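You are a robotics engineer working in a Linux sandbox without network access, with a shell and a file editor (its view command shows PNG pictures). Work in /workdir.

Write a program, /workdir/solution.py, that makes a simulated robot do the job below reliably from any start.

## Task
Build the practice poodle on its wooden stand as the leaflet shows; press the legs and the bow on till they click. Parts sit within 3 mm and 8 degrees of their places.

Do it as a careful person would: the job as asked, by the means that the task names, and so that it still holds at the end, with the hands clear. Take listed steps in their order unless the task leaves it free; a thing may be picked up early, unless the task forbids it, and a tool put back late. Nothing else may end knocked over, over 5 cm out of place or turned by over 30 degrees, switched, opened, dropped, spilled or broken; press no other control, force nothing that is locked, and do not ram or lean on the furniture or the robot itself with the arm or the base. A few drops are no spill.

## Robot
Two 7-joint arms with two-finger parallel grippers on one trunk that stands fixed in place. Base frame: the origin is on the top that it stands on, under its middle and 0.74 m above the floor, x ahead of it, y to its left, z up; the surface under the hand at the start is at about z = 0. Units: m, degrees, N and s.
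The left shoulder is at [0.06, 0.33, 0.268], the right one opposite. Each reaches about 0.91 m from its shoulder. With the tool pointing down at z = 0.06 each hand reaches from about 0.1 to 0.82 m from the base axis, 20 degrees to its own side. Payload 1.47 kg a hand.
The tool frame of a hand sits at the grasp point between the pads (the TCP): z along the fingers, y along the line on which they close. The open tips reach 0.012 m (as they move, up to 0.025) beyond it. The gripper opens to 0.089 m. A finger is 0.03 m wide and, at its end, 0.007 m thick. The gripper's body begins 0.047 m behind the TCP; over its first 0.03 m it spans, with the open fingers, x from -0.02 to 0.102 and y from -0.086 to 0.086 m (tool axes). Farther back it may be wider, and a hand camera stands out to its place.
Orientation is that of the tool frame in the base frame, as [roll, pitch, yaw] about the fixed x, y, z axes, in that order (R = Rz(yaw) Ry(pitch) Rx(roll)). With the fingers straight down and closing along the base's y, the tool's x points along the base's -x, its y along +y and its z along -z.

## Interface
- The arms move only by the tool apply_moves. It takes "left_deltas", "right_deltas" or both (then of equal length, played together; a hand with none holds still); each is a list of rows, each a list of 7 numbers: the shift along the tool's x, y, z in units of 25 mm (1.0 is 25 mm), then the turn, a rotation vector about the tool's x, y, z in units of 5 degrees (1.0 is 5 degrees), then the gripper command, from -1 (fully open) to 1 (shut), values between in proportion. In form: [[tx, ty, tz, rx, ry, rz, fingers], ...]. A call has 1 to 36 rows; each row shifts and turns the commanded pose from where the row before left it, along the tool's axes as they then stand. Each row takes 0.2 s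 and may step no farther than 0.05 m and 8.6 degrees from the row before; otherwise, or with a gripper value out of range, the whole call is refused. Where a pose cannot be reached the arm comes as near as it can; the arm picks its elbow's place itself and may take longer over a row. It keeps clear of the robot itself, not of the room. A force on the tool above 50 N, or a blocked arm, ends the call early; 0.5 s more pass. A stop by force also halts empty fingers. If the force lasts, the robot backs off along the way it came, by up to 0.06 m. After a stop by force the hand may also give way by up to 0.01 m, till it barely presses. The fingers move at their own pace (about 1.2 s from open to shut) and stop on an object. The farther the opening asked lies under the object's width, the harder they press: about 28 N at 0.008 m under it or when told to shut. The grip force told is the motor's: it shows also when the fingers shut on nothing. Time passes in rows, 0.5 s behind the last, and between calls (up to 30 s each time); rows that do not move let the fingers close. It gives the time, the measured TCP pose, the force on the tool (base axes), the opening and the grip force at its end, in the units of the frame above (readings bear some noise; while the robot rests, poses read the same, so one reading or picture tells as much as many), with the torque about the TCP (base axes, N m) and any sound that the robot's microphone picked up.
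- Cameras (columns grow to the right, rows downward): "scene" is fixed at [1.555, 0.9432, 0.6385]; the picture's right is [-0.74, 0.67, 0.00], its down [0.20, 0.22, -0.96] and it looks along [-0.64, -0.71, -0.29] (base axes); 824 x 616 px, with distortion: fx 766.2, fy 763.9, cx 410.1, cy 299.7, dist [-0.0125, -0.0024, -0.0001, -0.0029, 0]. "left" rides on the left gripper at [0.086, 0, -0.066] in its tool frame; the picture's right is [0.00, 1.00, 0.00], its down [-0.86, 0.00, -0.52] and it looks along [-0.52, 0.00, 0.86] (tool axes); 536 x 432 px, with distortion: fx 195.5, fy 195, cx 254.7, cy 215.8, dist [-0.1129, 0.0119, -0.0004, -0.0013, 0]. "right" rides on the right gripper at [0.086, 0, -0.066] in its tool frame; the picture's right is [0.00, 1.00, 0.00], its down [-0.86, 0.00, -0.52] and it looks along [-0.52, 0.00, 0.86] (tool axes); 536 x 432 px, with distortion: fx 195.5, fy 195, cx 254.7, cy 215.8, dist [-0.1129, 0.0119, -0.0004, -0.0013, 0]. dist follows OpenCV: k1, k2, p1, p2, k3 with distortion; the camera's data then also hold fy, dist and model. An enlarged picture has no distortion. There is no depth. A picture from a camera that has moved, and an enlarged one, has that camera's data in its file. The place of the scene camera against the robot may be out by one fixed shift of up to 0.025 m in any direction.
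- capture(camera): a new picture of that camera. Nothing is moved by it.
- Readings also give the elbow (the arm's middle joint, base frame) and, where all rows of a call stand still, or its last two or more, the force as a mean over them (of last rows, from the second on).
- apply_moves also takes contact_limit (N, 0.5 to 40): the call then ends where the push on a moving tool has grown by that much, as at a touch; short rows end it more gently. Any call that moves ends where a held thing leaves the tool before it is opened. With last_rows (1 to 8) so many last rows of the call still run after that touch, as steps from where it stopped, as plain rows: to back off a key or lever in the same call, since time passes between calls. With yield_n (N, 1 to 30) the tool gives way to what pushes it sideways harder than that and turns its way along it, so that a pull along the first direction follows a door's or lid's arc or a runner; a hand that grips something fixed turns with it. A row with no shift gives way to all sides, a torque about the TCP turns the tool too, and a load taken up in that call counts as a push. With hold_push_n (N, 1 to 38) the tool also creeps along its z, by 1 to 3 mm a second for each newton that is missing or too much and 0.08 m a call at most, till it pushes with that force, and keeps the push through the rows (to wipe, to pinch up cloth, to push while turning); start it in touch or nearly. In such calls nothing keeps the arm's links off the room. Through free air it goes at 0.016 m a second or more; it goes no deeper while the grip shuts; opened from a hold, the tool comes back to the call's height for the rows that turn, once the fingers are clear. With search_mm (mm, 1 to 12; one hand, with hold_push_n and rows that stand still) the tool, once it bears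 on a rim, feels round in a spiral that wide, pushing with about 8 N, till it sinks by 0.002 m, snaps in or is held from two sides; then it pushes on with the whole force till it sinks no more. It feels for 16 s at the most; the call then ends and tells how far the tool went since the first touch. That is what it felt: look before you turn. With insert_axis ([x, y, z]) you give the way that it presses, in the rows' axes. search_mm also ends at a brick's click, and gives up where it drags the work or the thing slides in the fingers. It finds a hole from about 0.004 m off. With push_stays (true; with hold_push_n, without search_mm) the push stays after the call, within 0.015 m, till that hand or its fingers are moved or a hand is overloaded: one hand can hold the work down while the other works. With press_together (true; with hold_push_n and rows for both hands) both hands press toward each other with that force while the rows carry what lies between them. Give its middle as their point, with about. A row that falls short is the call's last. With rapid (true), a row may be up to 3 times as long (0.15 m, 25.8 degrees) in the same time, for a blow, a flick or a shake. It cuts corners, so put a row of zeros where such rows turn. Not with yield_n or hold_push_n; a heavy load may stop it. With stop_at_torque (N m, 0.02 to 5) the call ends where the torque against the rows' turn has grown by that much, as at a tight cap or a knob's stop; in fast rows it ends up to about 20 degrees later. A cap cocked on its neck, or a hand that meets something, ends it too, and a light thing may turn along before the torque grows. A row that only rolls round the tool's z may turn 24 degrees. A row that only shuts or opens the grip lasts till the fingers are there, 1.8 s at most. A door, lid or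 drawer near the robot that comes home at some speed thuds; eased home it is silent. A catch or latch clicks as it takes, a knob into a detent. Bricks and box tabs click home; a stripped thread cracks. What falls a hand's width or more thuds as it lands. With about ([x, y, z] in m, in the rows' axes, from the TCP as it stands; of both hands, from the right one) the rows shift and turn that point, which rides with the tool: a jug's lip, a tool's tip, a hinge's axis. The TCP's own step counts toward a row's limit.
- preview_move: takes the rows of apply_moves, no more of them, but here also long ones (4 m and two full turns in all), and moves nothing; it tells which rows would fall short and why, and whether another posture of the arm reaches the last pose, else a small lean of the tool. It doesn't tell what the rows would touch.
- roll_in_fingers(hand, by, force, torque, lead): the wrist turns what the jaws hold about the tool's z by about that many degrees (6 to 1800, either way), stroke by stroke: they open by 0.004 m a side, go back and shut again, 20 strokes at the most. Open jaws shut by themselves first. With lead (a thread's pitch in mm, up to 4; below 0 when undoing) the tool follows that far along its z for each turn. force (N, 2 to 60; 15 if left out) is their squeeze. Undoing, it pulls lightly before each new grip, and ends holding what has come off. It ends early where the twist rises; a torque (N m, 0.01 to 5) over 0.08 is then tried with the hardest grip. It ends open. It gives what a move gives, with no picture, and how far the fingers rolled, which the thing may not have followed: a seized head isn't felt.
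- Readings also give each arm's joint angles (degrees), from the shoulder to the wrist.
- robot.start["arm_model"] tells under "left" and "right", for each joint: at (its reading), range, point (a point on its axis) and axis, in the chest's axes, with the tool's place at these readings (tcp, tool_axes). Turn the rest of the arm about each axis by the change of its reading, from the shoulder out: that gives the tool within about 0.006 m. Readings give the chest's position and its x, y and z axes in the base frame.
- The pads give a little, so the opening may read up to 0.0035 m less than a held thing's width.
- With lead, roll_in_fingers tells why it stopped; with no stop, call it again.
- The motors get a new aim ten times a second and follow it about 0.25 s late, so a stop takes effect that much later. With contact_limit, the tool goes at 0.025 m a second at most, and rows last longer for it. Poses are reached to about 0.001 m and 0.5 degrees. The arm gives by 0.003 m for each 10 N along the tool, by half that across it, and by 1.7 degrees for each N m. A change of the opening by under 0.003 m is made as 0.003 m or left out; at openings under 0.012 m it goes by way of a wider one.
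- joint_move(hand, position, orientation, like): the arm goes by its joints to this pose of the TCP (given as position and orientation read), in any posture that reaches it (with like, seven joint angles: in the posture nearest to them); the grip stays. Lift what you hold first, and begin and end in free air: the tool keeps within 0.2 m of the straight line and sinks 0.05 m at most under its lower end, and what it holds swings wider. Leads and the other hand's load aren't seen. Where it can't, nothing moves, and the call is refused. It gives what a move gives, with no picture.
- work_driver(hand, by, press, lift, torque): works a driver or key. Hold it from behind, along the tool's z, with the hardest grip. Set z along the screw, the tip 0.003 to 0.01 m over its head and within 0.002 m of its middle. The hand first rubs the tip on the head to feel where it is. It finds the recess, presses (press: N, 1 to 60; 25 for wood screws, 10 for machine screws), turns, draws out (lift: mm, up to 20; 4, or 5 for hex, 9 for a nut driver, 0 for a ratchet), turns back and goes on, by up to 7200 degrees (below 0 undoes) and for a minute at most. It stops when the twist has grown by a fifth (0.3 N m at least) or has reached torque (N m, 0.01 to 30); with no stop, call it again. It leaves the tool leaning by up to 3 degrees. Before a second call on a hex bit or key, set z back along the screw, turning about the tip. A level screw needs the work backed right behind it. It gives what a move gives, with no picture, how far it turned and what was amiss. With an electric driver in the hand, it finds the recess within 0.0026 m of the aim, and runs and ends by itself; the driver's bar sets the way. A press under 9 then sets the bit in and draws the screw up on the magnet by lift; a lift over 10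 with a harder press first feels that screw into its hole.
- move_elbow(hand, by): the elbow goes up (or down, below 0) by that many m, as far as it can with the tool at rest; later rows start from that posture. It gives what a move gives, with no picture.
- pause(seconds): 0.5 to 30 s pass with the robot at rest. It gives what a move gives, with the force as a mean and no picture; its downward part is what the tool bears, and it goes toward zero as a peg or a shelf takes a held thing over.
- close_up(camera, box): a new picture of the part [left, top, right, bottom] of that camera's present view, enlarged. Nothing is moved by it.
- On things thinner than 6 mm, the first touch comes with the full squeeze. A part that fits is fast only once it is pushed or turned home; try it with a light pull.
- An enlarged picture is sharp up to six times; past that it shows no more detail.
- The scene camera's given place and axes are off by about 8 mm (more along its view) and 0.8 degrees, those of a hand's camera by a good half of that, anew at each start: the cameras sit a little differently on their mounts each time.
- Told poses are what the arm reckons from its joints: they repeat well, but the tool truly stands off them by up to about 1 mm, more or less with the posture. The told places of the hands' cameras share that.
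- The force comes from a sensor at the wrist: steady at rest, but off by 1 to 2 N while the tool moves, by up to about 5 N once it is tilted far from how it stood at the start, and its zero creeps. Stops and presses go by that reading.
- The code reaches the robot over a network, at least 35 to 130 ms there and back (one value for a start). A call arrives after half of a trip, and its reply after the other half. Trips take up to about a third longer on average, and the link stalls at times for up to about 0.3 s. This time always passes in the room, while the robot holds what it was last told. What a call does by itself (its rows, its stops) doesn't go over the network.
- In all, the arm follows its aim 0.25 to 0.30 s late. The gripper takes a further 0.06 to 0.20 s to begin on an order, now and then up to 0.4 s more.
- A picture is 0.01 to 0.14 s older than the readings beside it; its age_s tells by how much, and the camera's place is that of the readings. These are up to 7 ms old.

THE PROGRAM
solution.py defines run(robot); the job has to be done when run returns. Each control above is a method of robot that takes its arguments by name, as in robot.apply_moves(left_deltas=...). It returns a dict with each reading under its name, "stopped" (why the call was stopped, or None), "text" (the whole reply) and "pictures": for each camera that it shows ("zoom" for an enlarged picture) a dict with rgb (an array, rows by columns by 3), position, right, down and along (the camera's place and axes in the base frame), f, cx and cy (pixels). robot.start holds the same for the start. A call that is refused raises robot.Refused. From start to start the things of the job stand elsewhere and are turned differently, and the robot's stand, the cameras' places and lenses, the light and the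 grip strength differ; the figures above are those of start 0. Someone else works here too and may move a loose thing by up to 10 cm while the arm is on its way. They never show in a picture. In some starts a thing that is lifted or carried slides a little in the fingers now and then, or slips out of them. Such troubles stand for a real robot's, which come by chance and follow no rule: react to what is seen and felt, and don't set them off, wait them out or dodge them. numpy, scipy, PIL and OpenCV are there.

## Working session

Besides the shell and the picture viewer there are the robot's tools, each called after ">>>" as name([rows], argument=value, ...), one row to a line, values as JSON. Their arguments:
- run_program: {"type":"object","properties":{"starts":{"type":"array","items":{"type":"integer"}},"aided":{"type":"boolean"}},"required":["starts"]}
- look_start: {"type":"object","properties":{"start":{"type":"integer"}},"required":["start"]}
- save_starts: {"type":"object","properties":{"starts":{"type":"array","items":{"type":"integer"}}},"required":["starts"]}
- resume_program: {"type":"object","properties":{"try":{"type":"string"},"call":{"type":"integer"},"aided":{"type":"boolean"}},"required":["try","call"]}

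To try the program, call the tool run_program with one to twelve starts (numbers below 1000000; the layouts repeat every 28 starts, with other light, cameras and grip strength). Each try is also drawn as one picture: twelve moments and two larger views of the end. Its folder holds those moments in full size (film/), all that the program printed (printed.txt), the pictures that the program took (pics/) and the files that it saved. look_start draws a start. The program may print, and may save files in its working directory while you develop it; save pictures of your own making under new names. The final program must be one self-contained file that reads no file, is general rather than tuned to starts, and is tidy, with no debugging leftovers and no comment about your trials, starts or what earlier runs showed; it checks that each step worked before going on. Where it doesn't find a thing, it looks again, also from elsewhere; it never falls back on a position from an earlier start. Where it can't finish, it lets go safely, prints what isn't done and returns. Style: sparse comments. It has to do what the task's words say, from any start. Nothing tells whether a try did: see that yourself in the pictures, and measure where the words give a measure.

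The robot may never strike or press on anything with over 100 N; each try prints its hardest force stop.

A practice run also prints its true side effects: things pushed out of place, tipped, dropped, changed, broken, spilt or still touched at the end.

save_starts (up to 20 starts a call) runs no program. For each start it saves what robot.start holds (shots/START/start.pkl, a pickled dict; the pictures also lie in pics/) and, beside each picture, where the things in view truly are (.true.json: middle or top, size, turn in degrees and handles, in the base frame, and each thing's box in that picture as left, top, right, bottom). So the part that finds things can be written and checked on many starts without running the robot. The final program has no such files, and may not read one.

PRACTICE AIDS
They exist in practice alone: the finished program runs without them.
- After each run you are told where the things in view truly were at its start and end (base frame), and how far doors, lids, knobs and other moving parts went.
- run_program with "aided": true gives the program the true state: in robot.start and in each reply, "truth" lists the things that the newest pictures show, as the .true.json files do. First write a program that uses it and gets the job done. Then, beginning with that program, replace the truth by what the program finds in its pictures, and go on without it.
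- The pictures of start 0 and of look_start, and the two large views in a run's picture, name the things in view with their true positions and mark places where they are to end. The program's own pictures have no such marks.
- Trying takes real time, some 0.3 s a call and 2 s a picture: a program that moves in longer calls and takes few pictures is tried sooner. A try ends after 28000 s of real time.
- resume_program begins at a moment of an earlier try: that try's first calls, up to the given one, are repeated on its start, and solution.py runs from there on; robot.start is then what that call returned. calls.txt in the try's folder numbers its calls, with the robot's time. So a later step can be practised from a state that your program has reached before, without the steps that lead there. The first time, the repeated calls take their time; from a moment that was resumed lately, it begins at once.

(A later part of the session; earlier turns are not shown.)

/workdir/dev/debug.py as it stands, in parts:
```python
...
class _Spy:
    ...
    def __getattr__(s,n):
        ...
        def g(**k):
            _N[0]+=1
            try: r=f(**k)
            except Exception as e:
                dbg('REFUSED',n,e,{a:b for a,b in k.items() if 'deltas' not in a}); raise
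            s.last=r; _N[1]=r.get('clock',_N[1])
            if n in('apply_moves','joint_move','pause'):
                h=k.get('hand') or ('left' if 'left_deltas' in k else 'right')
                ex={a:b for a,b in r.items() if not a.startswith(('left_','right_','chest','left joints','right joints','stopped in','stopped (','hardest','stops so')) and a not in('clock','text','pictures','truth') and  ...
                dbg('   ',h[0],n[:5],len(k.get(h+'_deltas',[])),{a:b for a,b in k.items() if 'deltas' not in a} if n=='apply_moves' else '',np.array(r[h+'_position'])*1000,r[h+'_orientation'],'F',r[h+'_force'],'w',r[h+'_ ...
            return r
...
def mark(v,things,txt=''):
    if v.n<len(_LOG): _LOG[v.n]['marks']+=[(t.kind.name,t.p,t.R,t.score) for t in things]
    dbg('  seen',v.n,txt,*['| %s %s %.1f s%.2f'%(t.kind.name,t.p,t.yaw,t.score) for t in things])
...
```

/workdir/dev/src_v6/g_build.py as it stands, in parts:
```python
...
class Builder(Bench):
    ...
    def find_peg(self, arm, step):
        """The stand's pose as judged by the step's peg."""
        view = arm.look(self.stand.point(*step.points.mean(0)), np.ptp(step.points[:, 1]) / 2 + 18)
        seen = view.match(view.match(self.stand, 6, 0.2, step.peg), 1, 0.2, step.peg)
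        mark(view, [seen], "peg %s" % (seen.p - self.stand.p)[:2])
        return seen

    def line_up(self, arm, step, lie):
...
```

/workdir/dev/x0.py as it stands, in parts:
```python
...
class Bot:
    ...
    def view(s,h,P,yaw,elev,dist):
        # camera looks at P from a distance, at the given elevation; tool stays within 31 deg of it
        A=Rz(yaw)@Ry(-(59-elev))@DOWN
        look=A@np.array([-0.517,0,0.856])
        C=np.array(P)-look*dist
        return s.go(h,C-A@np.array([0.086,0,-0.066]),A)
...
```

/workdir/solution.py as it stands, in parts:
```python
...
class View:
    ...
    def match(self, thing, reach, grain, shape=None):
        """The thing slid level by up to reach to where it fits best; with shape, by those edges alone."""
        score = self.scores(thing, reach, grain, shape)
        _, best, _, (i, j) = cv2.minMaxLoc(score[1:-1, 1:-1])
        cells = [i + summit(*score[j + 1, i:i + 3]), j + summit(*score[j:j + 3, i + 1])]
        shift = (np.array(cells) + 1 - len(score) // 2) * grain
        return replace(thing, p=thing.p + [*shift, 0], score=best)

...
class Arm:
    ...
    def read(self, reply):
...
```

```bash
cd /workdir && python - <<'E'
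p='src/g_build.py'; s=open(p).read()
old='''        seen = view.match(view.match(self.stand, 6, 0.2, step.peg), 1, 0.2, step.peg)
        mark(view, [seen], "peg %s" % (seen.p - self.stand.p)[:2])
        return seen
'''
assert old in s
s=s.replace(old,'''        return view.match(view.match(self.stand, 6, 0.2, step.peg), 1, 0.2, step.peg)
''')
open(p,'w').write(s)
E
python dev/build.py final && cp -r src dev/src_v7 && md5sum solution.py && cat dev/ev.sh && sed -n 1,60p dev/rep.py
```

```text
1614 lines
f793b0d876ab8e714afcc2473d1c1193  solution.py
#!/bin/bash
# events: ev.sh RUN [from] [to]
awk -F'[][ ]' -v a=${2:-0} -v b=${3:-99999} '$2>=a && $2<=b' /workdir/runs/$1/log.txt | grep -E "STEP|TROUBLE|inspected|plan |setdown|onpeg|REFUSED|searched|Trace|Error" | sed -E 's/^\[([0-9]+) [0-9]+\]/\1/; s/ +/ /g; s/\[ /[/g; s/inspected/I/; s/TROUBLE/T/; s/([0-9]{2,})\.[0-9]*/\1/g' | cut -c1-90 | awk '/STEP/{printf "\n%s",$0;next}{printf "; %s",$0}'; echo
# short report of a batch: clicks, bow skew, troubles and the lowest scores
import re,glob,sys
for d in sorted(glob.glob(f'/workdir/runs/{sys.argv[1]}_*')):
    t=open(d+'/log.txt').read(); step=0; snaps=[]; low={}; prev=-9
    for l in t.splitlines():
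        m=re.search(r'STEP (\d+)',l)
        if m: step=int(m[1])
        if "'snap'" in l: snaps.append(step)
        m=re.search(r'seen (\d+) (peg|meas|check|confirm).* s([-\d.]+)$',l)
        if m:
            if m[2]=='peg':
                if int(m[1])==prev+1: continue
                prev=int(m[1])
            low[m[2]]=min(low.get(m[2],(9,)),(float(m[3]),step,int(m[1])))
    print(d.split('_start')[1],'OK' if snaps==[0,1,2,3,19] else snaps,'skew',[round(float(x),1) for x in re.findall(r'skew \[.*\] ([-\d.]+)',t)],'srch',t.count('searched'),'ref',t.count('REFUSED'),'thud',t.count('thud'),'press',max([0]+[int(x) for x in re.findall(r'press (\d+)',t)]),*['%s %.2f@%d#%d'%(k[:4],*v) for k,v in low.items()])
```

>>> run_program(starts=[7006,7021,7001,7003,7008,7010,7012,7015,7017,7019,7024,7026])

```text
start 7006: the program ran to its end; ended at 1209 s after 672 calls; force stops 0; side effects: none; picture: runs/046_start7006/film.png
truly, at the start (base frame, m): poodle stand middle [0.411, 0.02, 0.019], turned 128.0 degrees; ankle pompom middle [0.728, -0.222, 0.018], turned 132.0 degrees; ankle pompom middle [0.691, -0.181, 0.018], turned 132.0 degrees; ankle pompom middle [0.655, -0.14, 0.018], turned 132.0 degrees; ankle pompom middle [0.618, -0.099, 0.018], turned 132.0 degrees; poodle body middle [0.581, -0.267, 0.064], turned 132.0 degrees; hip rosette middle [0.681, -0.264, 0.014], turned 132.0 degrees; hip rosette middle [0.641, -0.22, 0.014], turned 132.0 degrees; poodle tail middle [0.57, -0.143, 0.032], turned 132.0 degrees; tail pompom middle [0.605, -0.179, 0.02], turned 132.0 degrees; neck ruff middle [0.372, 0.241, 0.016], turned 131.0 degrees; poodle collar middle [0.172, 0.356, 0.006], turned -9.0 degrees; poodle head middle [0.218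, 0.128, 0.041], turned 131.0 degrees; poodle ear middle [0.296, 0.161, 0.025], turned 131.0 degrees; poodle ear middle [0.296, 0.244, 0.025], turned 41.0 degrees; topknot middle [0.158, 0.217, 0.015], turned 72.0 degrees
truly, at the end (base frame, m): poodle stand middle [0.411, 0.019, 0.019], turned 128.0 degrees; ankle pompom middle [0.456, -0.006, 0.048], turned 156.0 degrees; ankle pompom middle [0.397, 0.07, 0.048], turned -135.0 degrees; ankle pompom middle [0.424, -0.03, 0.048], turned -176.0 degrees; ankle pompom middle [0.365, 0.044, 0.048], turned -161.0 degrees; poodle body middle [0.411, 0.019, 0.163], turned 128.0 degrees; hip rosette middle [0.447, -0.001, 0.176], turned 169.0 degrees; hip rosette middle [0.422, -0.02, 0.176], turned 155.0 degrees; poodle tail middle [0.455, -0.037, 0.192], turned 160.0 degrees; tail pompom middle [0.455, -0.037, 0.222], turned 158.0 degrees; neck ruff middle [0.379, 0.06, 0.184], turned 124.0 degrees; poodle collar middle [0.38, 0.06, 0.201], turned -17.0 degrees; poodle head middle [0.369, 0.073, 0.245], turned 128.0 degrees; poodle ear middle [0.353, 0.039, 0.233], turned 110.0 degrees; poodle ear middle [0.407, 0.081, 0.233], turned 5.0 degrees; topknot middle [0.38, 0.06, 0.259], turned 113.0 degrees
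ankle pompom: the ankle pompom slipped in the fingers
ankle pompom: the ankle pompom would not go on
collar: the left arm fell short
collar: the left arm fell short
topknot: the right arm fell short
topknot: the right arm fell short

start 7021: the program ran to its end; ended at 792 s after 516 calls; force stops 0; side effects: none; picture: runs/046_start7021/film.png
truly, at the start (base frame, m): poodle stand middle [0.481, -0.055, 0.019], turned 144.0 degrees; ankle pompom middle [0.738, -0.291, 0.018], turned 132.0 degrees; ankle pompom middle [0.701, -0.25, 0.018], turned 132.0 degrees; ankle pompom middle [0.665, -0.209, 0.018], turned 132.0 degrees; ankle pompom middle [0.628, -0.168, 0.018], turned 132.0 degrees; poodle body middle [0.59, -0.336, 0.064], turned 132.0 degrees; hip rosette middle [0.691, -0.333, 0.014], turned 132.0 degrees; hip rosette middle [0.651, -0.288, 0.014], turned 132.0 degrees; poodle tail middle [0.58, -0.211, 0.032], turned 132.0 degrees; tail pompom middle [0.614, -0.247, 0.02], turned 132.0 degrees; neck ruff middle [0.386, 0.172, 0.016], turned 132.0 degrees; poodle collar middle [0.31, 0.248, 0.01], turned -113.0 degrees; poodle head middle [0.233, 0.058, 0.041], turned 132.0 degrees; poodle ear middle [0.31, 0.092, 0.025], turned 132.0 degrees; poodle ear middle [0.24, 0.311, 0.021], turned 123.0 degrees; topknot middle [0.183, 0.191, 0.015], turned 132.0 degrees
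truly, at the end (base frame, m): poodle stand middle [0.481, -0.055, 0.019], turned 144.0 degrees; ankle pompom middle [0.531, -0.068, 0.048], turned 169.0 degrees; ankle pompom middle [0.454, -0.011, 0.048], turned -175.0 degrees; ankle pompom middle [0.507, -0.1, 0.048], turned 170.0 degrees; ankle pompom middle [0.43, -0.044, 0.048], turned -175.0 degrees; poodle body middle [0.481, -0.055, 0.163], turned 144.0 degrees; hip rosette middle [0.521, -0.065, 0.176], turned -175.0 degrees; hip rosette middle [0.503, -0.089, 0.176], turned 170.0 degrees; poodle tail middle [0.539, -0.097, 0.192], turned 125.0 degrees; tail pompom middle [0.539, -0.097, 0.222], turned 140.0 degrees; neck ruff middle [0.44, -0.024, 0.184], turned 126.0 degrees; poodle collar middle [0.44, -0.024, 0.201], turned -134.0 degrees; poodle head middle [0.427, -0.014, 0.245], turned 144.0 degrees; poodle ear middle [0.42, -0.051, 0.233], turned 49.0 degrees; poodle ear middle [0.46, 0.004, 0.233], turned 102.0 degrees; topknot middle [0.44, -0.024, 0.259], turned -159.0 degrees

start 7001: the program ran to its end; ended at 713 s after 507 calls; force stops 0; side effects: none; picture: runs/046_start7001/film.png
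truly, at the start (base frame, m): poodle stand middle [0.556, 0.023, 0.019], turned 84.0 degrees; ankle pompom middle [0.597, -0.364, 0.018], turned 87.0 degrees; ankle pompom middle [0.6, -0.309, 0.018], turned 87.0 degrees; ankle pompom middle [0.603, -0.254, 0.018], turned 87.0 degrees; ankle pompom middle [0.606, -0.199, 0.018], turned 87.0 degrees; poodle body middle [0.461, -0.291, 0.064], turned 87.0 degrees; hip rosette middle [0.534, -0.361, 0.014], turned 87.0 degrees; hip rosette middle [0.537, -0.301, 0.014], turned 87.0 degrees; poodle tail middle [0.541, -0.196, 0.032], turned 87.0 degrees; tail pompom middle [0.54, -0.246, 0.02], turned 87.0 degrees; neck ruff middle [0.642, 0.231, 0.016], turned 88.0 degrees; poodle collar middle [0.518, 0.35, 0.01], turned 50.0 degrees; poodle head middle [0.453, 0.252, 0.041], turned 88.0 degrees; poodle ear middle [0.532, 0.224, 0.025], turned 88.0 degrees; poodle ear middle [0.648, 0.388, 0.025], turned 57.0 degrees; topknot middle [0.584, 0.342, 0.015], turned -115.0 degrees
truly, at the end (base frame, m): poodle stand middle [0.555, 0.023, 0.019], turned 84.0 degrees; ankle pompom middle [0.571, -0.027, 0.048], turned 155.0 degrees; ankle pompom middle [0.58, 0.069, 0.048], turned 51.0 degrees; ankle pompom middle [0.53, -0.023, 0.048], turned 81.0 degrees; ankle pompom middle [0.54, 0.073, 0.048], turned 80.0 degrees; poodle body middle [0.556, 0.023, 0.163], turned 84.0 degrees; hip rosette middle [0.567, -0.016, 0.176], turned 81.0 degrees; hip rosette middle [0.537, -0.013, 0.176], turned 36.0 degrees; poodle tail middle [0.549, -0.047, 0.192], turned 111.0 degrees; tail pompom middle [0.549, -0.047, 0.222], turned 96.0 degrees; neck ruff middle [0.561, 0.075, 0.184], turned 68.0 degrees; poodle collar middle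 [0.56, 0.074, 0.201], turned 30.0 degrees; poodle head middle [0.563, 0.091, 0.245], turned 84.0 degrees; poodle ear middle [0.527, 0.078, 0.233], turned 97.0 degrees; poodle ear middle [0.595, 0.072, 0.233], turned 112.0 degrees; topknot middle [0.561, 0.075, 0.259], turned -136.0 degrees

start 7003: the program ran to its end; ended at 788 s after 528 calls; force stops 0; side effects: none; picture: runs/046_start7003/film.png
truly, at the start (base frame, m): poodle stand middle [0.535, 0.097, 0.019], turned 103.0 degrees; ankle pompom middle [0.572, -0.28, 0.018], turned 88.0 degrees; ankle pompom middle [0.573, -0.225, 0.018], turned 88.0 degrees; ankle pompom middle [0.575, -0.17, 0.018], turned 88.0 degrees; ankle pompom middle [0.576, -0.115, 0.018], turned 88.0 degrees; poodle body middle [0.433, -0.211, 0.064], turned 88.0 degrees; hip rosette middle [0.509, -0.278, 0.014], turned 88.0 degrees; hip rosette middle [0.51, -0.218, 0.014], turned 88.0 degrees; poodle tail middle [0.511, -0.113, 0.032], turned 88.0 degrees; tail pompom middle [0.512, -0.163, 0.02], turned 88.0 degrees; neck ruff middle [0.619, 0.3, 0.016], turned 88.0 degrees; poodle collar middle [0.627, 0.414, 0.01], turned -143.0 degrees; poodle head middle [0.429, 0.322, 0.041], turned 88.0 degrees; poodle ear middle [0.509, 0.294, 0.025], turned 88.0 degrees; poodle ear middle [0.532, 0.331, 0.025], turned -180.0 degrees; topknot middle [0.548, 0.524, 0.011], turned 18.0 degrees
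truly, at the end (base frame, m): poodle stand middle [0.535, 0.097, 0.019], turned 103.0 degrees; ankle pompom middle [0.565, 0.054, 0.048], turned 116.0 degrees; ankle pompom middle [0.543, 0.148, 0.048], turned 71.0 degrees; ankle pompom middle [0.526, 0.045, 0.048], turned 86.0 degrees; ankle pompom middle [0.504, 0.138, 0.048], turned 86.0 degrees; poodle body middle [0.535, 0.097, 0.163], turned 103.0 degrees; hip rosette middle [0.559, 0.064, 0.176], turned 101.0 degrees; hip rosette middle [0.529, 0.057, 0.176], turned 42.0 degrees; poodle tail middle [0.551, 0.028, 0.192], turned 115.0 degrees; tail pompom middle [0.552, 0.028, 0.222], turned 117.0 degrees; neck ruff middle [0.524, 0.147, 0.184], turned 71.0 degrees; poodle collar middle [0.524, 0.147, 0.201], turned -175.0 degrees; poodle head middle [0.52, 0.163, 0.245], turned 103.0 degrees; poodle ear middle [0.491, 0.14, 0.233], turned 101.0 degrees; poodle ear middle [0.557, 0.155, 0.233], turned -167.0 degrees; topknot middle [0.524, 0.147, 0.259], turned -74.0 degrees

start 7008: the program ran to its end; ended at 919 s after 576 calls; force stops 0; side effects: none; picture: runs/046_start7008/film.png
truly, at the start (base frame, m): poodle stand middle [0.526, 0.05, 0.019], turned -94.0 degrees; ankle pompom middle [0.535, -0.342, 0.018], turned 86.0 degrees; ankle pompom middle [0.538, -0.287, 0.018], turned 86.0 degrees; ankle pompom middle [0.542, -0.232, 0.018], turned 86.0 degrees; ankle pompom middle [0.545, -0.177, 0.018], turned 86.0 degrees; poodle body middle [0.399, -0.268, 0.064], turned 86.0 degrees; hip rosette middle [0.472, -0.338, 0.014], turned 86.0 degrees; hip rosette middle [0.476, -0.278, 0.014], turned 86.0 degrees; poodle tail middle [0.481, -0.173, 0.032], turned 86.0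 degrees; tail pompom middle [0.479, -0.223, 0.02], turned 86.0 degrees; neck ruff middle [0.605, 0.251, 0.016], turned 87.0 degrees; poodle collar middle [0.545, 0.406, 0.01], turned -57.0 degrees; poodle head middle [0.416, 0.276, 0.041], turned 87.0 degrees; poodle ear middle [0.495, 0.246, 0.025], turned 87.0 degrees; poodle ear middle [0.435, 0.463, 0.021], turned 7.0 degrees; topknot middle [0.627, 0.409, 0.015], turned 39.0 degrees
truly, at the end (base frame, m): poodle stand middle [0.526, 0.05, 0.019], turned -94.0 degrees; ankle pompom middle [0.542, 0.001, 0.048], turned 115.0 degrees; ankle pompom middle [0.55, 0.097, 0.048], turned 52.0 degrees; ankle pompom middle [0.503, 0.004, 0.048], turned 82.0 degrees; ankle pompom middle [0.51, 0.1, 0.048], turned 82.0 degrees; poodle body middle [0.527, 0.051, 0.163], turned 86.0 degrees; hip rosette middle [0.539, 0.012, 0.176], turned 82.0 degrees; hip rosette middle [0.508, 0.015, 0.176], turned 37.0 degrees; poodle tail middle [0.522, -0.02, 0.192], turned 112.0 degrees; tail pompom middle [0.522, -0.019, 0.222], turned 94.0 degrees; neck ruff middle [0.53, 0.102, 0.184], turned 68.0 degrees; poodle collar middle [0.53, 0.103, 0.201], turned -150.0 degrees; poodle head middle [0.532, 0.119, 0.245], turned 86.0 degrees; poodle ear middle [0.497, 0.105, 0.233], turned 98.0 degrees; poodle ear middle [0.565, 0.1, 0.233], turned -86.0 degrees; topknot middle [0.53, 0.103, 0.259], turned -71.0 degrees
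tail pompom: the tail pompom has moved

start 7010: the program ran to its end; ended at 725 s after 512 calls; force stops 0; side effects: none; picture: runs/046_start7010/film.png
truly, at the start (base frame, m): poodle stand middle [0.476, 0.098, 0.019], turned 91.0 degrees; ankle pompom middle [0.511, -0.308, 0.018], turned 87.0 degrees; ankle pompom middle [0.514, -0.253, 0.018], turned 87.0 degrees; ankle pompom middle [0.516, -0.198, 0.018], turned 87.0 degrees; ankle pompom middle [0.519, -0.143, 0.018], turned 87.0 degrees; poodle body middle [0.374, -0.236, 0.064], turned 87.0 degrees; hip rosette middle [0.448, -0.305, 0.014], turned 87.0 degrees; hip rosette middle [0.451, -0.245, 0.014], turned 87.0 degrees; poodle tail middle [0.454, -0.14, 0.032], turned 87.0 degrees; tail pompom middle [0.454, -0.19, 0.02], turned 87.0 degrees; neck ruff middle [0.607, 0.283, 0.016], turned 85.0 degrees; poodle collar middle [0.581, 0.371, 0.01], turned -18.0 degrees; poodle head middle [0.419, 0.314, 0.041], turned 85.0 degrees; poodle ear middle [0.497, 0.282, 0.025], turned 85.0 degrees; poodle ear middle [0.519, 0.319, 0.025], turned -155.0 degrees; topknot middle [0.476, 0.429, 0.015], turned 109.0 degrees
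truly, at the end (base frame, m): poodle stand middle [0.475, 0.097, 0.019], turned 92.0 degrees; ankle pompom middle [0.497, 0.05, 0.048], turned 104.0 degrees; ankle pompom middle [0.494, 0.146, 0.048], turned 59.0 degrees; ankle pompom middle [0.457, 0.048, 0.048], turned 88.0 degrees; ankle pompom middle [0.454, 0.145, 0.048], turned 88.0 degrees; poodle body middle [0.475, 0.097, 0.163], turned 92.0 degrees; hip rosette middle [0.492, 0.06, 0.176], turned 89.0 degrees; hip rosette middle [0.461, 0.059, 0.176], turned 29.0 degrees; poodle tail middle [0.478, 0.026, 0.192], turned 103.0 degrees; tail pompom middle [0.478, 0.027, 0.222], turned 119.0 degrees; neck ruff middle [0.473, 0.148, 0.184], turned 58.0 degrees; poodle collar middle [0.474, 0.149, 0.201], turned -31.0 degrees; poodle head middle [0.473, 0.165, 0.245], turned 92.0 degrees; poodle ear middle [0.439, 0.147, 0.233], turned 85.0 degrees; poodle ear middle [0.507, 0.15, 0.233], turned -141.0 degrees; topknot middle [0.474, 0.149, 0.259], turned 48.0 degrees

start 7012: the program ran to its end; ended at 1027 s after 651 calls; force stops 0; side effects: none; picture: runs/046_start7012/film.png
truly, at the start (base frame, m): poodle stand middle [0.509, -0.011, 0.019], turned 87.0 degrees; ankle pompom middle [0.528, -0.353, 0.018], turned 85.0 degrees; ankle pompom middle [0.533, -0.298, 0.018], turned 85.0 degrees; ankle pompom middle [0.538, -0.243, 0.018], turned 85.0 degrees; ankle pompom middle [0.543, -0.188, 0.018], turned 85.0 degrees; poodle body middle [0.394, -0.275, 0.064], turned 85.0 degrees; hip rosette middle [0.465, -0.347, 0.014], turned 85.0 degrees; hip rosette middle [0.471, -0.287, 0.014], turned 85.0 degrees; poodle tail middle [0.478, -0.182, 0.032], turned 85.0 degrees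; tail pompom middle [0.475, -0.232, 0.02], turned 85.0 degrees; neck ruff middle [0.622, 0.181, 0.016], turned 79.0 degrees; poodle collar middle [0.589, 0.36, 0.01], turned 34.0 degrees; poodle head middle [0.438, 0.232, 0.041], turned 79.0 degrees; poodle ear middle [0.512, 0.191, 0.025], turned 79.0 degrees; poodle ear middle [0.55, 0.269, 0.025], turned 6.0 degrees; topknot middle [0.462, 0.373, 0.015], turned 166.0 degrees
truly, at the end (base frame, m): poodle stand middle [0.509, -0.011, 0.019], turned 87.0 degrees; ankle pompom middle [0.527, -0.06, 0.048], turned 96.0 degrees; ankle pompom middle [0.532, 0.036, 0.048], turned 52.0 degrees; ankle pompom middle [0.487, -0.058, 0.048], turned 67.0 degrees; ankle pompom middle [0.492, 0.037, 0.048], turned 77.0 degrees; poodle body middle [0.51, -0.01, 0.163], turned 87.0 degrees; hip rosette middle [0.523, -0.049, 0.176], turned 82.0 degrees; hip rosette middle [0.493, -0.047, 0.176], turned 38.0 degrees; poodle tail middle [0.506, -0.081, 0.192], turned 112.0 degrees; tail pompom middle [0.507, -0.081, 0.222], turned 97.0 degrees; neck ruff middle [0.513, 0.042, 0.184], turned 61.0 degrees; poodle collar middle [0.513, 0.041, 0.201], turned -70.0 degrees; poodle head middle [0.513, 0.057, 0.245], turned 87.0 degrees; poodle ear middle [0.479, 0.043, 0.233], turned 90.0 degrees; poodle ear middle [0.547, 0.039, 0.233], turned -70.0 degrees; topknot middle [0.512, 0.041, 0.259], turned 57.0 degrees
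ear: the ear has moved
ear: something is in the way to the ear
ear: stopped in row 2 (left hand): the arm was blocked (upper arm on something outside); the commanded pose is now the measured one

start 7015: the program ran to its end; ended at 814 s after 545 calls; force stops 0; side effects: none; picture: runs/046_start7015/film.png
truly, at the start (base frame, m): poodle stand middle [0.505, 0.001, 0.019], turned -90.0 degrees; ankle pompom middle [0.547, -0.365, 0.018], turned 95.0 degrees; ankle pompom middle [0.543, -0.31, 0.018], turned 95.0 degrees; ankle pompom middle [0.538, -0.255, 0.018], turned 95.0 degrees; ankle pompom middle [0.533, -0.2, 0.018], turned 95.0 degrees; poodle body middle [0.402, -0.312, 0.064], turned 95.0 degrees; hip rosette middle [0.485, -0.37, 0.014], turned 95.0 degrees; hip rosette middle [0.48, -0.31, 0.014], turned 95.0 degrees; poodle tail middle [0.469, -0.206, 0.032], turned 95.0 degrees; tail pompom middle [0.475, -0.255, 0.02], turned 95.0 degrees; neck ruff middle [0.571, 0.226, 0.016], turned 95.0 degrees; poodle collar middle [0.492, 0.449, 0.006], turned 178.0 degrees; poodle head middle [0.38, 0.227, 0.041], turned 95.0 degrees; poodle ear middle [0.462, 0.207, 0.025], turned 95.0 degrees; poodle ear middle [0.468, 0.355, 0.025], turned -84.0 degrees; topknot middle [0.38, 0.369, 0.015], turned 87.0 degrees
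truly, at the end (base frame, m): poodle stand middle [0.505, 0.001, 0.019], turned -90.0 degrees; ankle pompom middle [0.525, -0.047, 0.048], turned 110.0 degrees; ankle pompom middle [0.525, 0.049, 0.048], turned 155.0 degrees; ankle pompom middle [0.484, -0.048, 0.048], turned 63.0 degrees; ankle pompom middle [0.485, 0.048, 0.048], turned -36.0 degrees; poodle body middle [0.505, 0.001, 0.163], turned 90.0 degrees; hip rosette middle [0.521, -0.037, 0.176], turned 95.0 degrees; hip rosette middle [0.49, -0.037, 0.176], turned 35.0 degrees; poodle tail middle [0.506, -0.07, 0.192], turned 124.0 degrees; tail pompom middle [0.505, -0.07, 0.222], turned 108.0 degrees; neck ruff middle [0.506, 0.053, 0.184], turned 78.0 degrees; poodle collar middle [0.505, 0.053, 0.201], turned 96.0 degrees; poodle head middle [0.505, 0.069, 0.245], turned 90.0 degrees; poodle ear middle [0.471, 0.053, 0.233], turned 107.0 degrees; poodle ear middle [0.54, 0.052, 0.233], turned -85.0 degrees; topknot middle [0.505, 0.052, 0.259], turned -34.0 degrees
ankle pompom: stopped in row 6 (right hand): the held thing left the tool; the commanded pose is now the measured one

start 7017: the program ran to its end; ended at 873 s after 575 calls; force stops 0; side effects: none; picture: runs/046_start7017/film.png
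truly, at the start (base frame, m): poodle stand middle [0.545, -0.003, 0.019], turned 81.0 degrees; ankle pompom middle [0.541, -0.376, 0.018], turned 81.0 degrees; ankle pompom middle [0.55, -0.322, 0.018], turned 81.0 degrees; ankle pompom middle [0.558, -0.267, 0.018], turned 81.0 degrees; ankle pompom middle [0.567, -0.213, 0.018], turned 81.0 degrees; poodle body middle [0.413, -0.29, 0.064], turned 81.0 degrees; hip rosette middle [0.479, -0.366, 0.014], turned 81.0 degrees; hip rosette middle [0.488, -0.307, 0.014], turned 81.0 degrees; poodle tail middle [0.503, -0.203, 0.032], turned 81.0 degrees; tail pompom middle [0.497, -0.253, 0.02], turned 81.0 degrees; neck ruff middle [0.636, 0.188, 0.016], turned 86.0 degrees; poodle collar middle [0.627, 0.282, 0.01], turned 92.0 degrees; poodle head middle [0.448, 0.219, 0.041], turned 86.0 degrees; poodle ear middle [0.526, 0.187, 0.025], turned 86.0 degrees; poodle ear middle [0.473, 0.373, 0.025], turned -95.0 degrees; topknot middle [0.484, 0.313, 0.015], turned -37.0 degrees
truly, at the end (base frame, m): poodle stand middle [0.545, -0.003, 0.019], turned 82.0 degrees; ankle pompom middle [0.558, -0.054, 0.048], turned 86.0 degrees; ankle pompom middle [0.571, 0.041, 0.048], turned 42.0 degrees; ankle pompom middle [0.519, -0.048, 0.048], turned 71.0 degrees; ankle pompom middle [0.533, 0.047, 0.048], turned 71.0 degrees; poodle body middle [0.546, -0.003, 0.163], turned 82.0 degrees; hip rosette middle [0.556, -0.043, 0.176], turned 73.0 degrees; hip rosette middle [0.525, -0.039, 0.176], turned 29.0 degrees; poodle tail middle [0.535, -0.073, 0.192], turned 103.0 degrees; tail pompom middle [0.536, -0.073, 0.222], turned 87.0 degrees; neck ruff middle [0.554, 0.048, 0.184], turned 62.0 degrees; poodle collar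 middle [0.553, 0.048, 0.201], turned 53.0 degrees; poodle head middle [0.555, 0.064, 0.245], turned 82.0 degrees; poodle ear middle [0.52, 0.053, 0.233], turned 93.0 degrees; poodle ear middle [0.587, 0.043, 0.233], turned -14.0 degrees; topknot middle [0.553, 0.049, 0.259], turned -60.0 degrees
bow: the bow has moved

start 7019: the program ran to its end; ended at 699 s after 494 calls; force stops 0; side effects: none; picture: runs/046_start7019/film.png
truly, at the start (base frame, m): poodle stand middle [0.519, -0.005, 0.019], turned 88.0 degrees; ankle pompom middle [0.529, -0.371, 0.018], turned 84.0 degrees; ankle pompom middle [0.535, -0.316, 0.018], turned 84.0 degrees; ankle pompom middle [0.541, -0.261, 0.018], turned 84.0 degrees; ankle pompom middle [0.547, -0.207, 0.018], turned 84.0 degrees; poodle body middle [0.397, -0.291, 0.064], turned 84.0 degrees; hip rosette middle [0.467, -0.364, 0.014], turned 84.0 degrees; hip rosette middle [0.473, -0.304, 0.014], turned 84.0 degrees; poodle tail middle [0.482, -0.2, 0.032], turned 84.0 degrees; tail pompom middle [0.479, -0.25, 0.02], turned 84.0 degrees; neck ruff middle [0.622, 0.215, 0.016], turned 84.0 degrees; poodle collar middle [0.48, 0.39, 0.01], turned -175.0 degrees; poodle head middle [0.435, 0.25, 0.041], turned 84.0 degrees; poodle ear middle [0.512, 0.216, 0.025], turned 84.0 degrees; poodle ear middle [0.558, 0.252, 0.025], turned 130.0 degrees; topknot middle [0.642, 0.436, 0.011], turned -53.0 degrees
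truly, at the end (base frame, m): poodle stand middle [0.519, -0.005, 0.019], turned 88.0 degrees; ankle pompom middle [0.537, -0.054, 0.048], turned 94.0 degrees; ankle pompom middle [0.54, 0.042, 0.048], turned 50.0 degrees; ankle pompom middle [0.497, -0.052, 0.048], turned 66.0 degrees; ankle pompom middle [0.5, 0.044, 0.048], turned 79.0 degrees; poodle body middle [0.519, -0.005, 0.163], turned 88.0 degrees; hip rosette middle [0.533, -0.043, 0.176], turned 82.0 degrees; hip rosette middle [0.503, -0.042, 0.176], turned 37.0 degrees; poodle tail middle [0.517, -0.075, 0.192], turned 112.0 degrees; tail pompom middle [0.517, -0.075, 0.222], turned 97.0 degrees; neck ruff middle [0.521, 0.047, 0.184], turned 69.0 degrees; poodle collar middle [0.521, 0.047, 0.201], turned 63.0 degrees; poodle head middle [0.521, 0.063, 0.245], turned 88.0 degrees; poodle ear middle [0.486, 0.048, 0.233], turned 98.0 degrees; poodle ear middle [0.555, 0.046, 0.233], turned 144.0 degrees; topknot middle [0.52, 0.047, 0.259], turned -157.0 degrees

start 7024: the program ran to its end; ended at 844 s after 547 calls; force stops 0; side effects: none; picture: runs/046_start7024/film.png
truly, at the start (base frame, m): poodle stand middle [0.528, 0.018, 0.019], turned 88.0 degrees; ankle pompom middle [0.611, -0.367, 0.018], turned 94.0 degrees; ankle pompom middle [0.608, -0.312, 0.018], turned 94.0 degrees; ankle pompom middle [0.604, -0.257, 0.018], turned 94.0 degrees; ankle pompom middle [0.6, -0.202, 0.018], turned 94.0 degrees; poodle body middle [0.467, -0.311, 0.064], turned 94.0 degrees; hip rosette middle [0.548, -0.371, 0.014], turned 94.0 degrees; hip rosette middle [0.544, -0.311, 0.014], turned 94.0 degrees; poodle tail middle [0.536, -0.207, 0.032], turned 94.0 degrees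; tail pompom middle [0.541, -0.256, 0.02], turned 94.0 degrees; neck ruff middle [0.622, 0.213, 0.016], turned 91.0 degrees; poodle collar middle [0.583, 0.278, 0.01], turned 11.0 degrees; poodle head middle [0.432, 0.226, 0.041], turned 91.0 degrees; poodle ear middle [0.512, 0.201, 0.025], turned 91.0 degrees; poodle ear middle [0.531, 0.269, 0.025], turned -21.0 degrees; topknot middle [0.43, 0.356, 0.015], turned -5.0 degrees
truly, at the end (base frame, m): poodle stand middle [0.528, 0.009, 0.019], turned 87.0 degrees; ankle pompom middle [0.545, -0.041, 0.048], turned 107.0 degrees; ankle pompom middle [0.551, 0.056, 0.048], turned 151.0 degrees; ankle pompom middle [0.506, -0.037, 0.048], turned 60.0 degrees; ankle pompom middle [0.512, 0.057, 0.048], turned 75.0 degrees; poodle body middle [0.529, 0.009, 0.163], turned 86.0 degrees; hip rosette middle [0.541, -0.03, 0.176], turned 90.0 degrees; hip rosette middle [0.511, -0.028, 0.176], turned 105.0 degrees; poodle tail middle [0.524, -0.062, 0.192], turned 120.0 degrees; tail pompom middle [0.524, -0.061, 0.222], turned 105.0 degrees; neck ruff middle [0.533, 0.061, 0.184], turned 74.0 degrees; poodle collar middle [0.533, 0.061, 0.201], turned -22.0 degrees; poodle head middle [0.534, 0.077, 0.245], turned 85.0 degrees; poodle ear middle [0.498, 0.064, 0.233], turned 103.0 degrees; poodle ear middle [0.567, 0.058, 0.233], turned -38.0 degrees; topknot middle [0.533, 0.061, 0.259], turned -98.0 degrees
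ankle pompom: the ankle pompom is not in its place
body: stopped in row 5 (right hand): the held thing left the tool; the commanded pose is now the measured one

start 7026: the program ran to its end; ended at 710 s after 503 calls; force stops 0; side effects: none; picture: runs/046_start7026/film.png
truly, at the start (base frame, m): poodle stand middle [0.522, 0.076, 0.019], turned 85.0 degrees; ankle pompom middle [0.534, -0.308, 0.018], turned 84.0 degrees; ankle pompom middle [0.54, -0.253, 0.018], turned 84.0 degrees; ankle pompom middle [0.546, -0.198, 0.018], turned 84.0 degrees; ankle pompom middle [0.551, -0.144, 0.018], turned 84.0 degrees; poodle body middle [0.402, -0.229, 0.064], turned 84.0 degrees; hip rosette middle [0.472, -0.301, 0.014], turned 84.0 degrees; hip rosette middle [0.478, -0.242, 0.014], turned 84.0 degrees; poodle tail middle [0.487, -0.137, 0.032], turned 84.0 degrees; tail pompom middle [0.484, -0.187, 0.02], turned 84.0 degrees; neck ruff middle [0.634, 0.266, 0.016], turned 85.0 degrees; poodle collar middle [0.633, 0.346, 0.01], turned 139.0 degrees; poodle head middle [0.446, 0.298, 0.041], turned 85.0 degrees; poodle ear middle [0.524, 0.265, 0.025], turned 85.0 degrees; poodle ear middle [0.559, 0.337, 0.025], turned 29.0 degrees; topknot middle [0.487, 0.415, 0.015], turned -29.0 degrees
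truly, at the end (base frame, m): poodle stand middle [0.522, 0.075, 0.019], turned 85.0 degrees; ankle pompom middle [0.538, 0.026, 0.048], turned 92.0 degrees; ankle pompom middle [0.546, 0.121, 0.048], turned 48.0 degrees; ankle pompom middle [0.498, 0.029, 0.048], turned 78.0 degrees; ankle pompom middle [0.506, 0.125, 0.048], turned 77.0 degrees; poodle body middle [0.523, 0.076, 0.163], turned 85.0 degrees; hip rosette middle [0.535, 0.036, 0.176], turned 79.0 degrees; hip rosette middle [0.504, 0.039, 0.176], turned 35.0 degrees; poodle tail middle [0.517, 0.005, 0.192], turned 94.0 degrees; tail pompom middle [0.518, 0.005, 0.222], turned 109.0 degrees; neck ruff middle [0.527, 0.127, 0.184], turned 50.0 degrees; poodle collar middle [0.527, 0.128, 0.201], turned 119.0 degrees; poodle head middle [0.528, 0.143, 0.245], turned 85.0 degrees; poodle ear middle [0.492, 0.13, 0.233], turned 96.0 degrees; poodle ear middle [0.561, 0.124, 0.233], turned 25.0 degrees; topknot middle [0.526, 0.127, 0.259], turned -64.0 degrees
```

```bash
cd /workdir && ls runs/046_start7012 runs/046_start7012/film; ls runs/046_start7012/pics | wc -l; grep -n "blocked" runs/046_start7012/calls.txt | cut -c1-300; tail -3 runs/046_start7012/calls.txt | cut -c1-400
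```

```text
runs/046_start7012:
calls.txt
film
film.png
pics
printed.txt
solution.py

runs/046_start7012/film:
00_0s.png
01_39s.png
02_78s.png
03_114s.png
04_161s.png
05_223s.png
06_349s.png
07_480s.png
08_628s.png
09_745s.png
10_887s.png
11_1027s.png
436
649 1025.7 s joint_move
650 1025.7 s close_up
651 1027.5 s joint_move
```

View /workdir/runs/046_start7012/film.png

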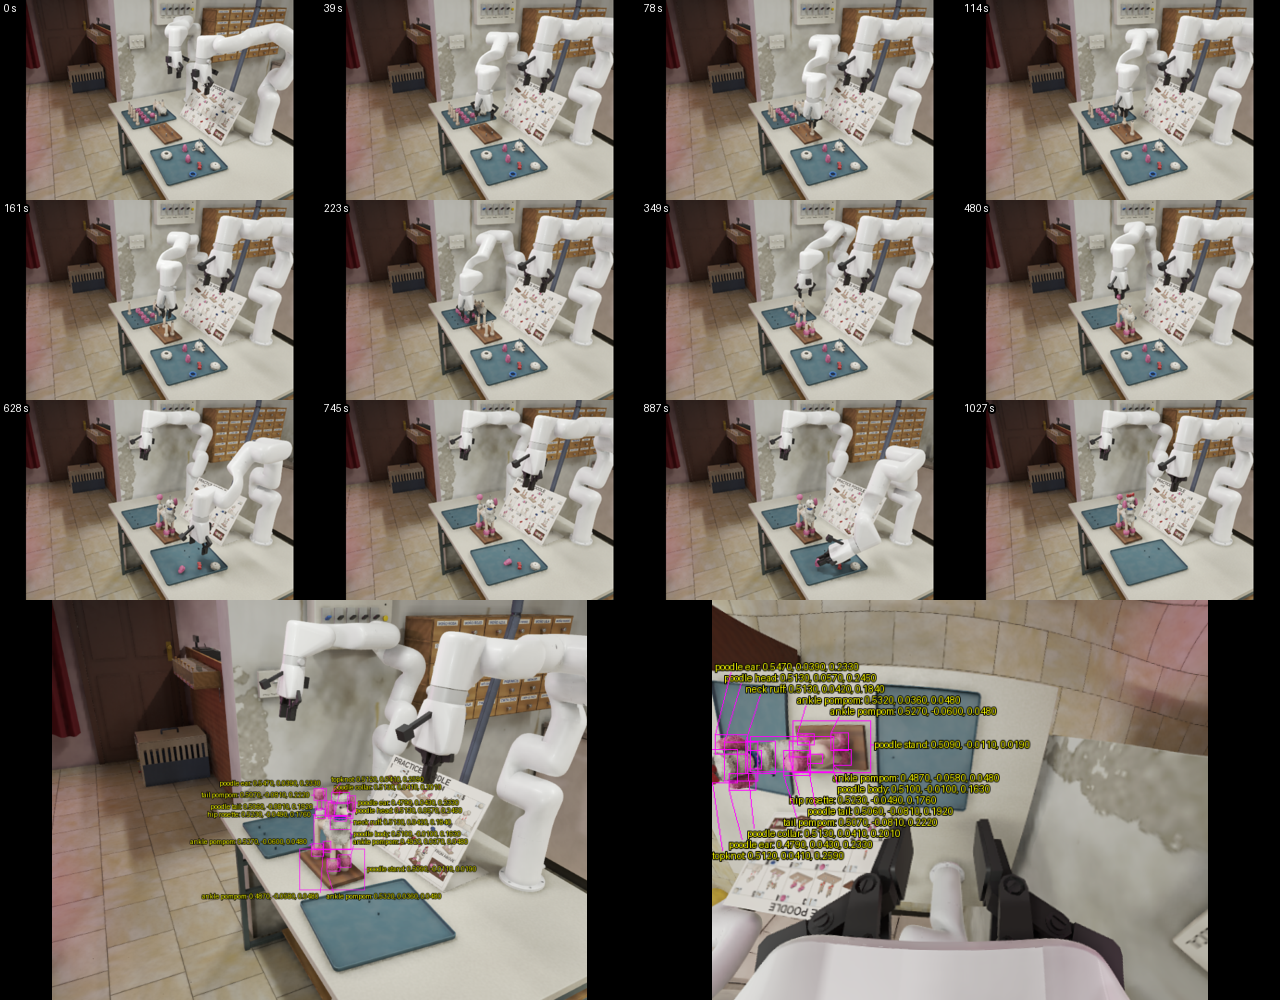

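```bash
cd /workdir && awk '$2>595 && $2<935' runs/046_start7012/calls.txt | cut -c1-120 | sed 's/ s / /; s/apply_moves/A/; s/joint_move/J/; s/close_up/C/' | tr '\n' ';'; echo; ls runs/046_start7012/pics | tail -130 | grep png | tr '\n' ' '; cat dev/debug.py | head -80
```

```text
430 595.9 A;431 598.8 A;432 600.0 A;433 601.8 A;434 601.8 C;435 602.7 A;436 605.0 J;437 605.0 C;438 607.9 A;439 609.5 J;440 609.6 C;441 611.8 A;442 611.8 C;443 613.5 A;444 615.1 J;445 615.2 C;446 617.5 J;447 617.6 C;448 620.2 A;449 623.1 J;450 623.2 C;451 626.1 J;452 626.1 C;453 627.6 J;454 627.6 C;455 630.5 J;456 630.6 C;457 638.6 A;458 643.3 J;459 643.4 C;460 644.4 A;461 644.4 C;462 646.2 A;463 647.8 A;464 649.8 J;465 649.8 C;466 652.3 J;467 652.4 C;468 654.9 A;469 657.8 J;470 657.8 C;471 660.7 J;472 660.8 C;473 662.4 J;474 662.4 C;475 665.3 J;476 665.4 C;477 674.7 A;478 676.8 J;479 676.9 C;480 678.9 A;481 679.0 C;482 680.8 A;483 680.8 C;484 682.8 A;485 684.4 A;486 685.9 J;487 686.7 A;488 689.5 A;489 690.5 A;490 692.1 A;491 693.9 A;492 696.9 J;493 696.9 C;494 699.8 J;495 699.9 C;496 701.3 J;497 701.3 C;498 704.2 J;499 704.2 C;500 710.9 J;501 710.9 C;502 713.4 J;503 713.5 C;504 744.7 A;505 748.4 J;506 748.5 C;507 749.7 A;508 751.2 A;509 753.4 J;510 753.5 C;511 755.4 J;512 755.4 C;513 757.1 A;514 760.0 J;515 760.0 C;516 762.9 J;517 763.0 C;518 764.5 J;519 764.5 C;520 767.4 J;521 767.5 C;522 799.2 A;523 803.2 J;524 803.3 C;525 804.3 A;526 804.3 C;527 806.4 A;528 806.4 C;529 808.4 A;530 812.5 A;531 813.8 J;532 814.6 A;533 817.4 A;534 818.5 A;535 820.3 A;536 821.9 A;537 824.9 J;538 824.9 C;539 827.8 J;540 827.8 C;541 830.0 J;542 830.0 C;543 833.6 J;544 833.7 C;545 840.1 J;546 840.2 C;547 842.1 J;548 842.1 C;549 864.5 A;550 870.4 J;551 870.5 C;552 871.5 A;553 871.5 C;554 873.5 A;555 873.6 C;556 875.2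 A;557 879.5 A;558 882.8 J;559 885.8 A;560 886.6 A;561 889.1 A;562 890.3 A;563 892.1 A;564 893.7 A;565 897.5 A;566 899.6 J;567 902.4 A;568 902.5 C;569 905.4 J;570 905.4 C;571 907.7 J;572 907.8 C;573 911.4 J;574 911.5 C;575 917.6 J;576 917.6 C;577 920.0 J;578 920.0 C;579 923.0 A;580 924.6 J;581 924.6 C;582 927.0 A;583 927.0 C;584 929.4 A;585 929.5 C;586 931.2 A;587 934.9 A;
505_zoom.png 508_zoom.png 510_zoom.png 514_zoom.png 516_zoom.png 519_zoom.png 522_zoom.png 524_zoom.png 526_zoom.png 529_zoom.png 531_zoom.png 533_zoom.png 544_zoom.png 546_zoom.png 548_zoom.png 550_zoom.png 552_zoom.png 554_zoom.png 558_zoom.png 562_zoom.png 564_zoom.png 567_zoom.png 569_zoom.png 571_zoom.png 573_zoom.png 577_zoom.png 579_zoom.png 581_zoom.png 591_zoom.png 593_zoom.png 595_zoom.png 597_zoom.png 599_zoom.png 602_zoom.png 605_zoom.png 607_zoom.png 609_zoom.png 623_zoom.png 625_zoom.png 627_zoom.png 629_zoom.png 631_zoom.png 633_zoom.png 636_zoom.png 638_zoom.png 640_zoom.png 645_zoom.png 647_zoom.png 652_zoom.png 654_zoom.png 657_zoom.png 659_zoom.png 661_zoom.png 665_zoom.png 667_zoom.png 672_zoom.png 674_zoom.png 677_zoom.png 680_zoom.png 682_zoom.png 687_zoom.png 689_zoom.png 694_zoom.png 699_zoom.png 707_zoom.png 
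# ---- DEBUG
import pickle as _pk, time as _tm, inspect as _in, traceback as _tb
np.set_printoptions(precision=1,suppress=True,linewidth=200)
_LOG=[]; _OUT=open('log.txt','w'); _N=[0,0.0]
def dbg(*a):
    print('[%d %.0f]'%tuple(_N),*[round(float(x),2) if isinstance(x,(float,np.floating)) else x for x in a],file=_OUT,flush=True)
class _Spy:
    def __init__(s,r): s._r=r; s.start=r.start; s.Refused=r.Refused; s.last=None
    def __getattr__(s,n):
        if n.startswith('_'): raise AttributeError(n)
        f=getattr(s._r,n)
        def g(**k):
            _N[0]+=1
            try: r=f(**k)
            except Exception as e:
                dbg('REFUSED',n,e,{a:b for a,b in k.items() if 'deltas' not in a}); raise
            s.last=r; _N[1]=r.get('clock',_N[1])
            if n in('apply_moves','joint_move','pause'):
                h=k.get('hand') or ('left' if 'left_deltas' in k else 'right')
                ex={a:b for a,b in r.items() if not a.startswith(('left_','right_','chest','left joints','right joints','stopped in','stopped (','hardest','stops so')) and a not in('clock','text','pictures','truth') and b}
                dbg('   ',h[0],n[:5],len(k.get(h+'_deltas',[])),{a:b for a,b in k.items() if 'deltas' not in a} if n=='apply_moves' else '',np.array(r[h+'_position'])*1000,r[h+'_orientation'],'F',r[h+'_force'],'w',r[h+'_width']*1000,r[h+'_grasp_force'],[int(x) for x in r[h+'_joint angles']],{a[:12]:str(b)[:60] for a,b in ex.items()} or '')
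            return r
        return g
_look=Arm.look
def _look2(self,target=None,radius=0.0,**kw):
    v=_look(self,target,radius,**kw); r=self.robot.last; z=dict(r['pictures']['zoom'])
    z.update(tag='/'.join(f.function for f in _in.stack(0)[1:3]),h=self.side,p=self.p,R=self.R,mount=self.mount,white=self.white,target=target,radius=radius,call=_N[0],truth=r.get('truth'),width=self.width,marks=[])
    v.n=len(_LOG); _LOG.append(z); dbg('  pic',v.n,z['tag']); return v
Arm.look=_look2
def mark(v,things,txt=''):
    if v.n<len(_LOG): _LOG[v.n]['marks']+=[(t.kind.name,t.p,t.R,t.score) for t in things]
    dbg('  seen',v.n,txt,*['| %s %s %.1f s%.2f'%(t.kind.name,t.p,t.yaw,t.score) for t in things])
def snap(b):
    T=lambda t:(t.kind.name,t.p,t.R)
    d=dict(arms={h:{k:v for k,v in a.__dict__.items() if k not in('robot','heard')} for h,a in b.arms.items()},stand=T(b.stand),loose=[T(t) for t in b.loose],trays={k:t.__dict__ for k,t in b.trays.items()},done=b.done,call=_N[0],last=b.last,busy=b.busy and b.busy.side)
    _pk.dump(d,open('snap%d_%d.pkl'%(b.done,_N[0]),'wb'))
_run=run
def run(robot):
    t=_tm.time()
    try: _run(_Spy(robot))
    except Exception: print(_tb.format_exc()[-900:]); dbg(_tb.format_exc())
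    finally:
        _pk.dump(_LOG,open('log.pkl','wb')); print('real',round(_tm.time()-t),'cpu',round(_tm.process_time()),'calls',_N,'pics',len(_LOG))
```

```bash
cd /workdir && cp solution.py dev/final_046.py && cat > solution.py <<'E'
import numpy as np, cv2, pickle
def run(robot):
    s=robot.start
    print({k:v for k,v in s.items() if k.startswith(('left','stop'))})
    r=robot.capture(camera="scene")
    cv2.imwrite('sc.png',r['pictures']['scene']['rgb'][...,::-1])
E
```

```text
(no output)
```

>>> resume_program(try="046_start7012", call=507)

```text
start 7012: the program ran to its end; ended at 750 s after 1 calls; force stops 0; side effects: poodle leaflet is still touched; picture: runs/047_start7012/film.png
truly, at the start (base frame, m): poodle stand middle [0.509, -0.011, 0.019], turned 87.0 degrees; ankle pompom middle [0.528, -0.353, 0.018], turned 85.0 degrees; ankle pompom middle [0.533, -0.298, 0.018], turned 85.0 degrees; ankle pompom middle [0.538, -0.243, 0.018], turned 85.0 degrees; ankle pompom middle [0.543, -0.188, 0.018], turned 85.0 degrees; poodle body middle [0.394, -0.275, 0.064], turned 85.0 degrees; hip rosette middle [0.465, -0.347, 0.014], turned 85.0 degrees; hip rosette middle [0.471, -0.287, 0.014], turned 85.0 degrees; poodle tail middle [0.478, -0.182, 0.032], turned 85.0 degrees; tail pompom middle [0.475, -0.232, 0.02], turned 85.0 degrees; neck ruff middle [0.622, 0.181, 0.016], turned 79.0 degrees; poodle collar middle [0.589, 0.36, 0.01], turned 34.0 degrees; poodle head middle [0.438, 0.232, 0.041], turned 79.0 degrees; poodle ear middle [0.512, 0.191, 0.025], turned 79.0 degrees; poodle ear middle [0.55, 0.269, 0.025], turned 6.0 degrees; topknot middle [0.462, 0.373, 0.015], turned 166.0 degrees
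truly, at the end (base frame, m): poodle stand middle [0.509, -0.011, 0.019], turned 87.0 degrees; ankle pompom middle [0.527, -0.06, 0.048], turned 96.0 degrees; ankle pompom middle [0.532, 0.036, 0.048], turned 52.0 degrees; ankle pompom middle [0.487, -0.058, 0.048], turned 67.0 degrees; ankle pompom middle [0.492, 0.037, 0.048], turned 77.0 degrees; poodle body middle [0.51, -0.01, 0.163], turned 87.0 degrees; hip rosette middle [0.523, -0.049, 0.176], turned 82.0 degrees; hip rosette middle [0.493, -0.047, 0.176], turned 38.0 degrees; poodle tail middle [0.507, -0.081, 0.192], turned 112.0 degrees; tail pompom middle [0.507, -0.081, 0.222], turned 97.0 degrees; neck ruff middle [0.513, 0.042, 0.184], turned 62.0 degrees; poodle collar middle [0.513, 0.041, 0.201], turned -70.0 degrees; poodle head middle [0.513, 0.057, 0.245], turned 88.0 degrees; poodle ear middle [0.479, 0.043, 0.233], turned 92.0 degrees; poodle ear middle [0.561, 0.282, 0.014], turned -106.0 degrees; topknot middle [0.462, 0.373, 0.015], turned 166.0 degrees
{'stopped': 'stopped in row 2 (left hand): the arm was blocked (upper arm on something outside); the commanded pose is now the measured one', 'left_position': [0.5818, 0.2813, 0.0803], 'left_orientation': [-180.0, 39.6, -1.2], 'left_force': [-0.1, 0.9, -0.5], 'left_wrist_torque': [-0.18, 0.05, 0.08], 'left_width': 0.0309, 'left_grasp_force': 0.0, 'left_joint angles': [4.2, 58.0, 0.3, 54.6, 1.9, 107.0, 3.1], 'left_elbow': [0.3359, 0.3101, 0.3793], "left joints allow a turn about the tool's z of": [190.0, -190.0], 'stops so far': 2, 'stopped in row 2 (left hand)': 'the arm was blocked (upper arm on something outside); the commanded pose is now the measured one'}
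```

```bash
cd /workdir && cp dev/final_046.py solution.py && ls runs/047_start7012 && python - <<'E'
import cv2
im=cv2.imread('runs/047_start7012/sc.png'); print(im.shape)
cv2.imwrite('dev/v.png',cv2.resize(im[120:560,300:824],None,fx=2,fy=2,interpolation=cv2.INTER_CUBIC))
E
```

```text
calls.txt
film
film.png
pics
printed.txt
sc.png
solution.py
(616, 824, 3)
```

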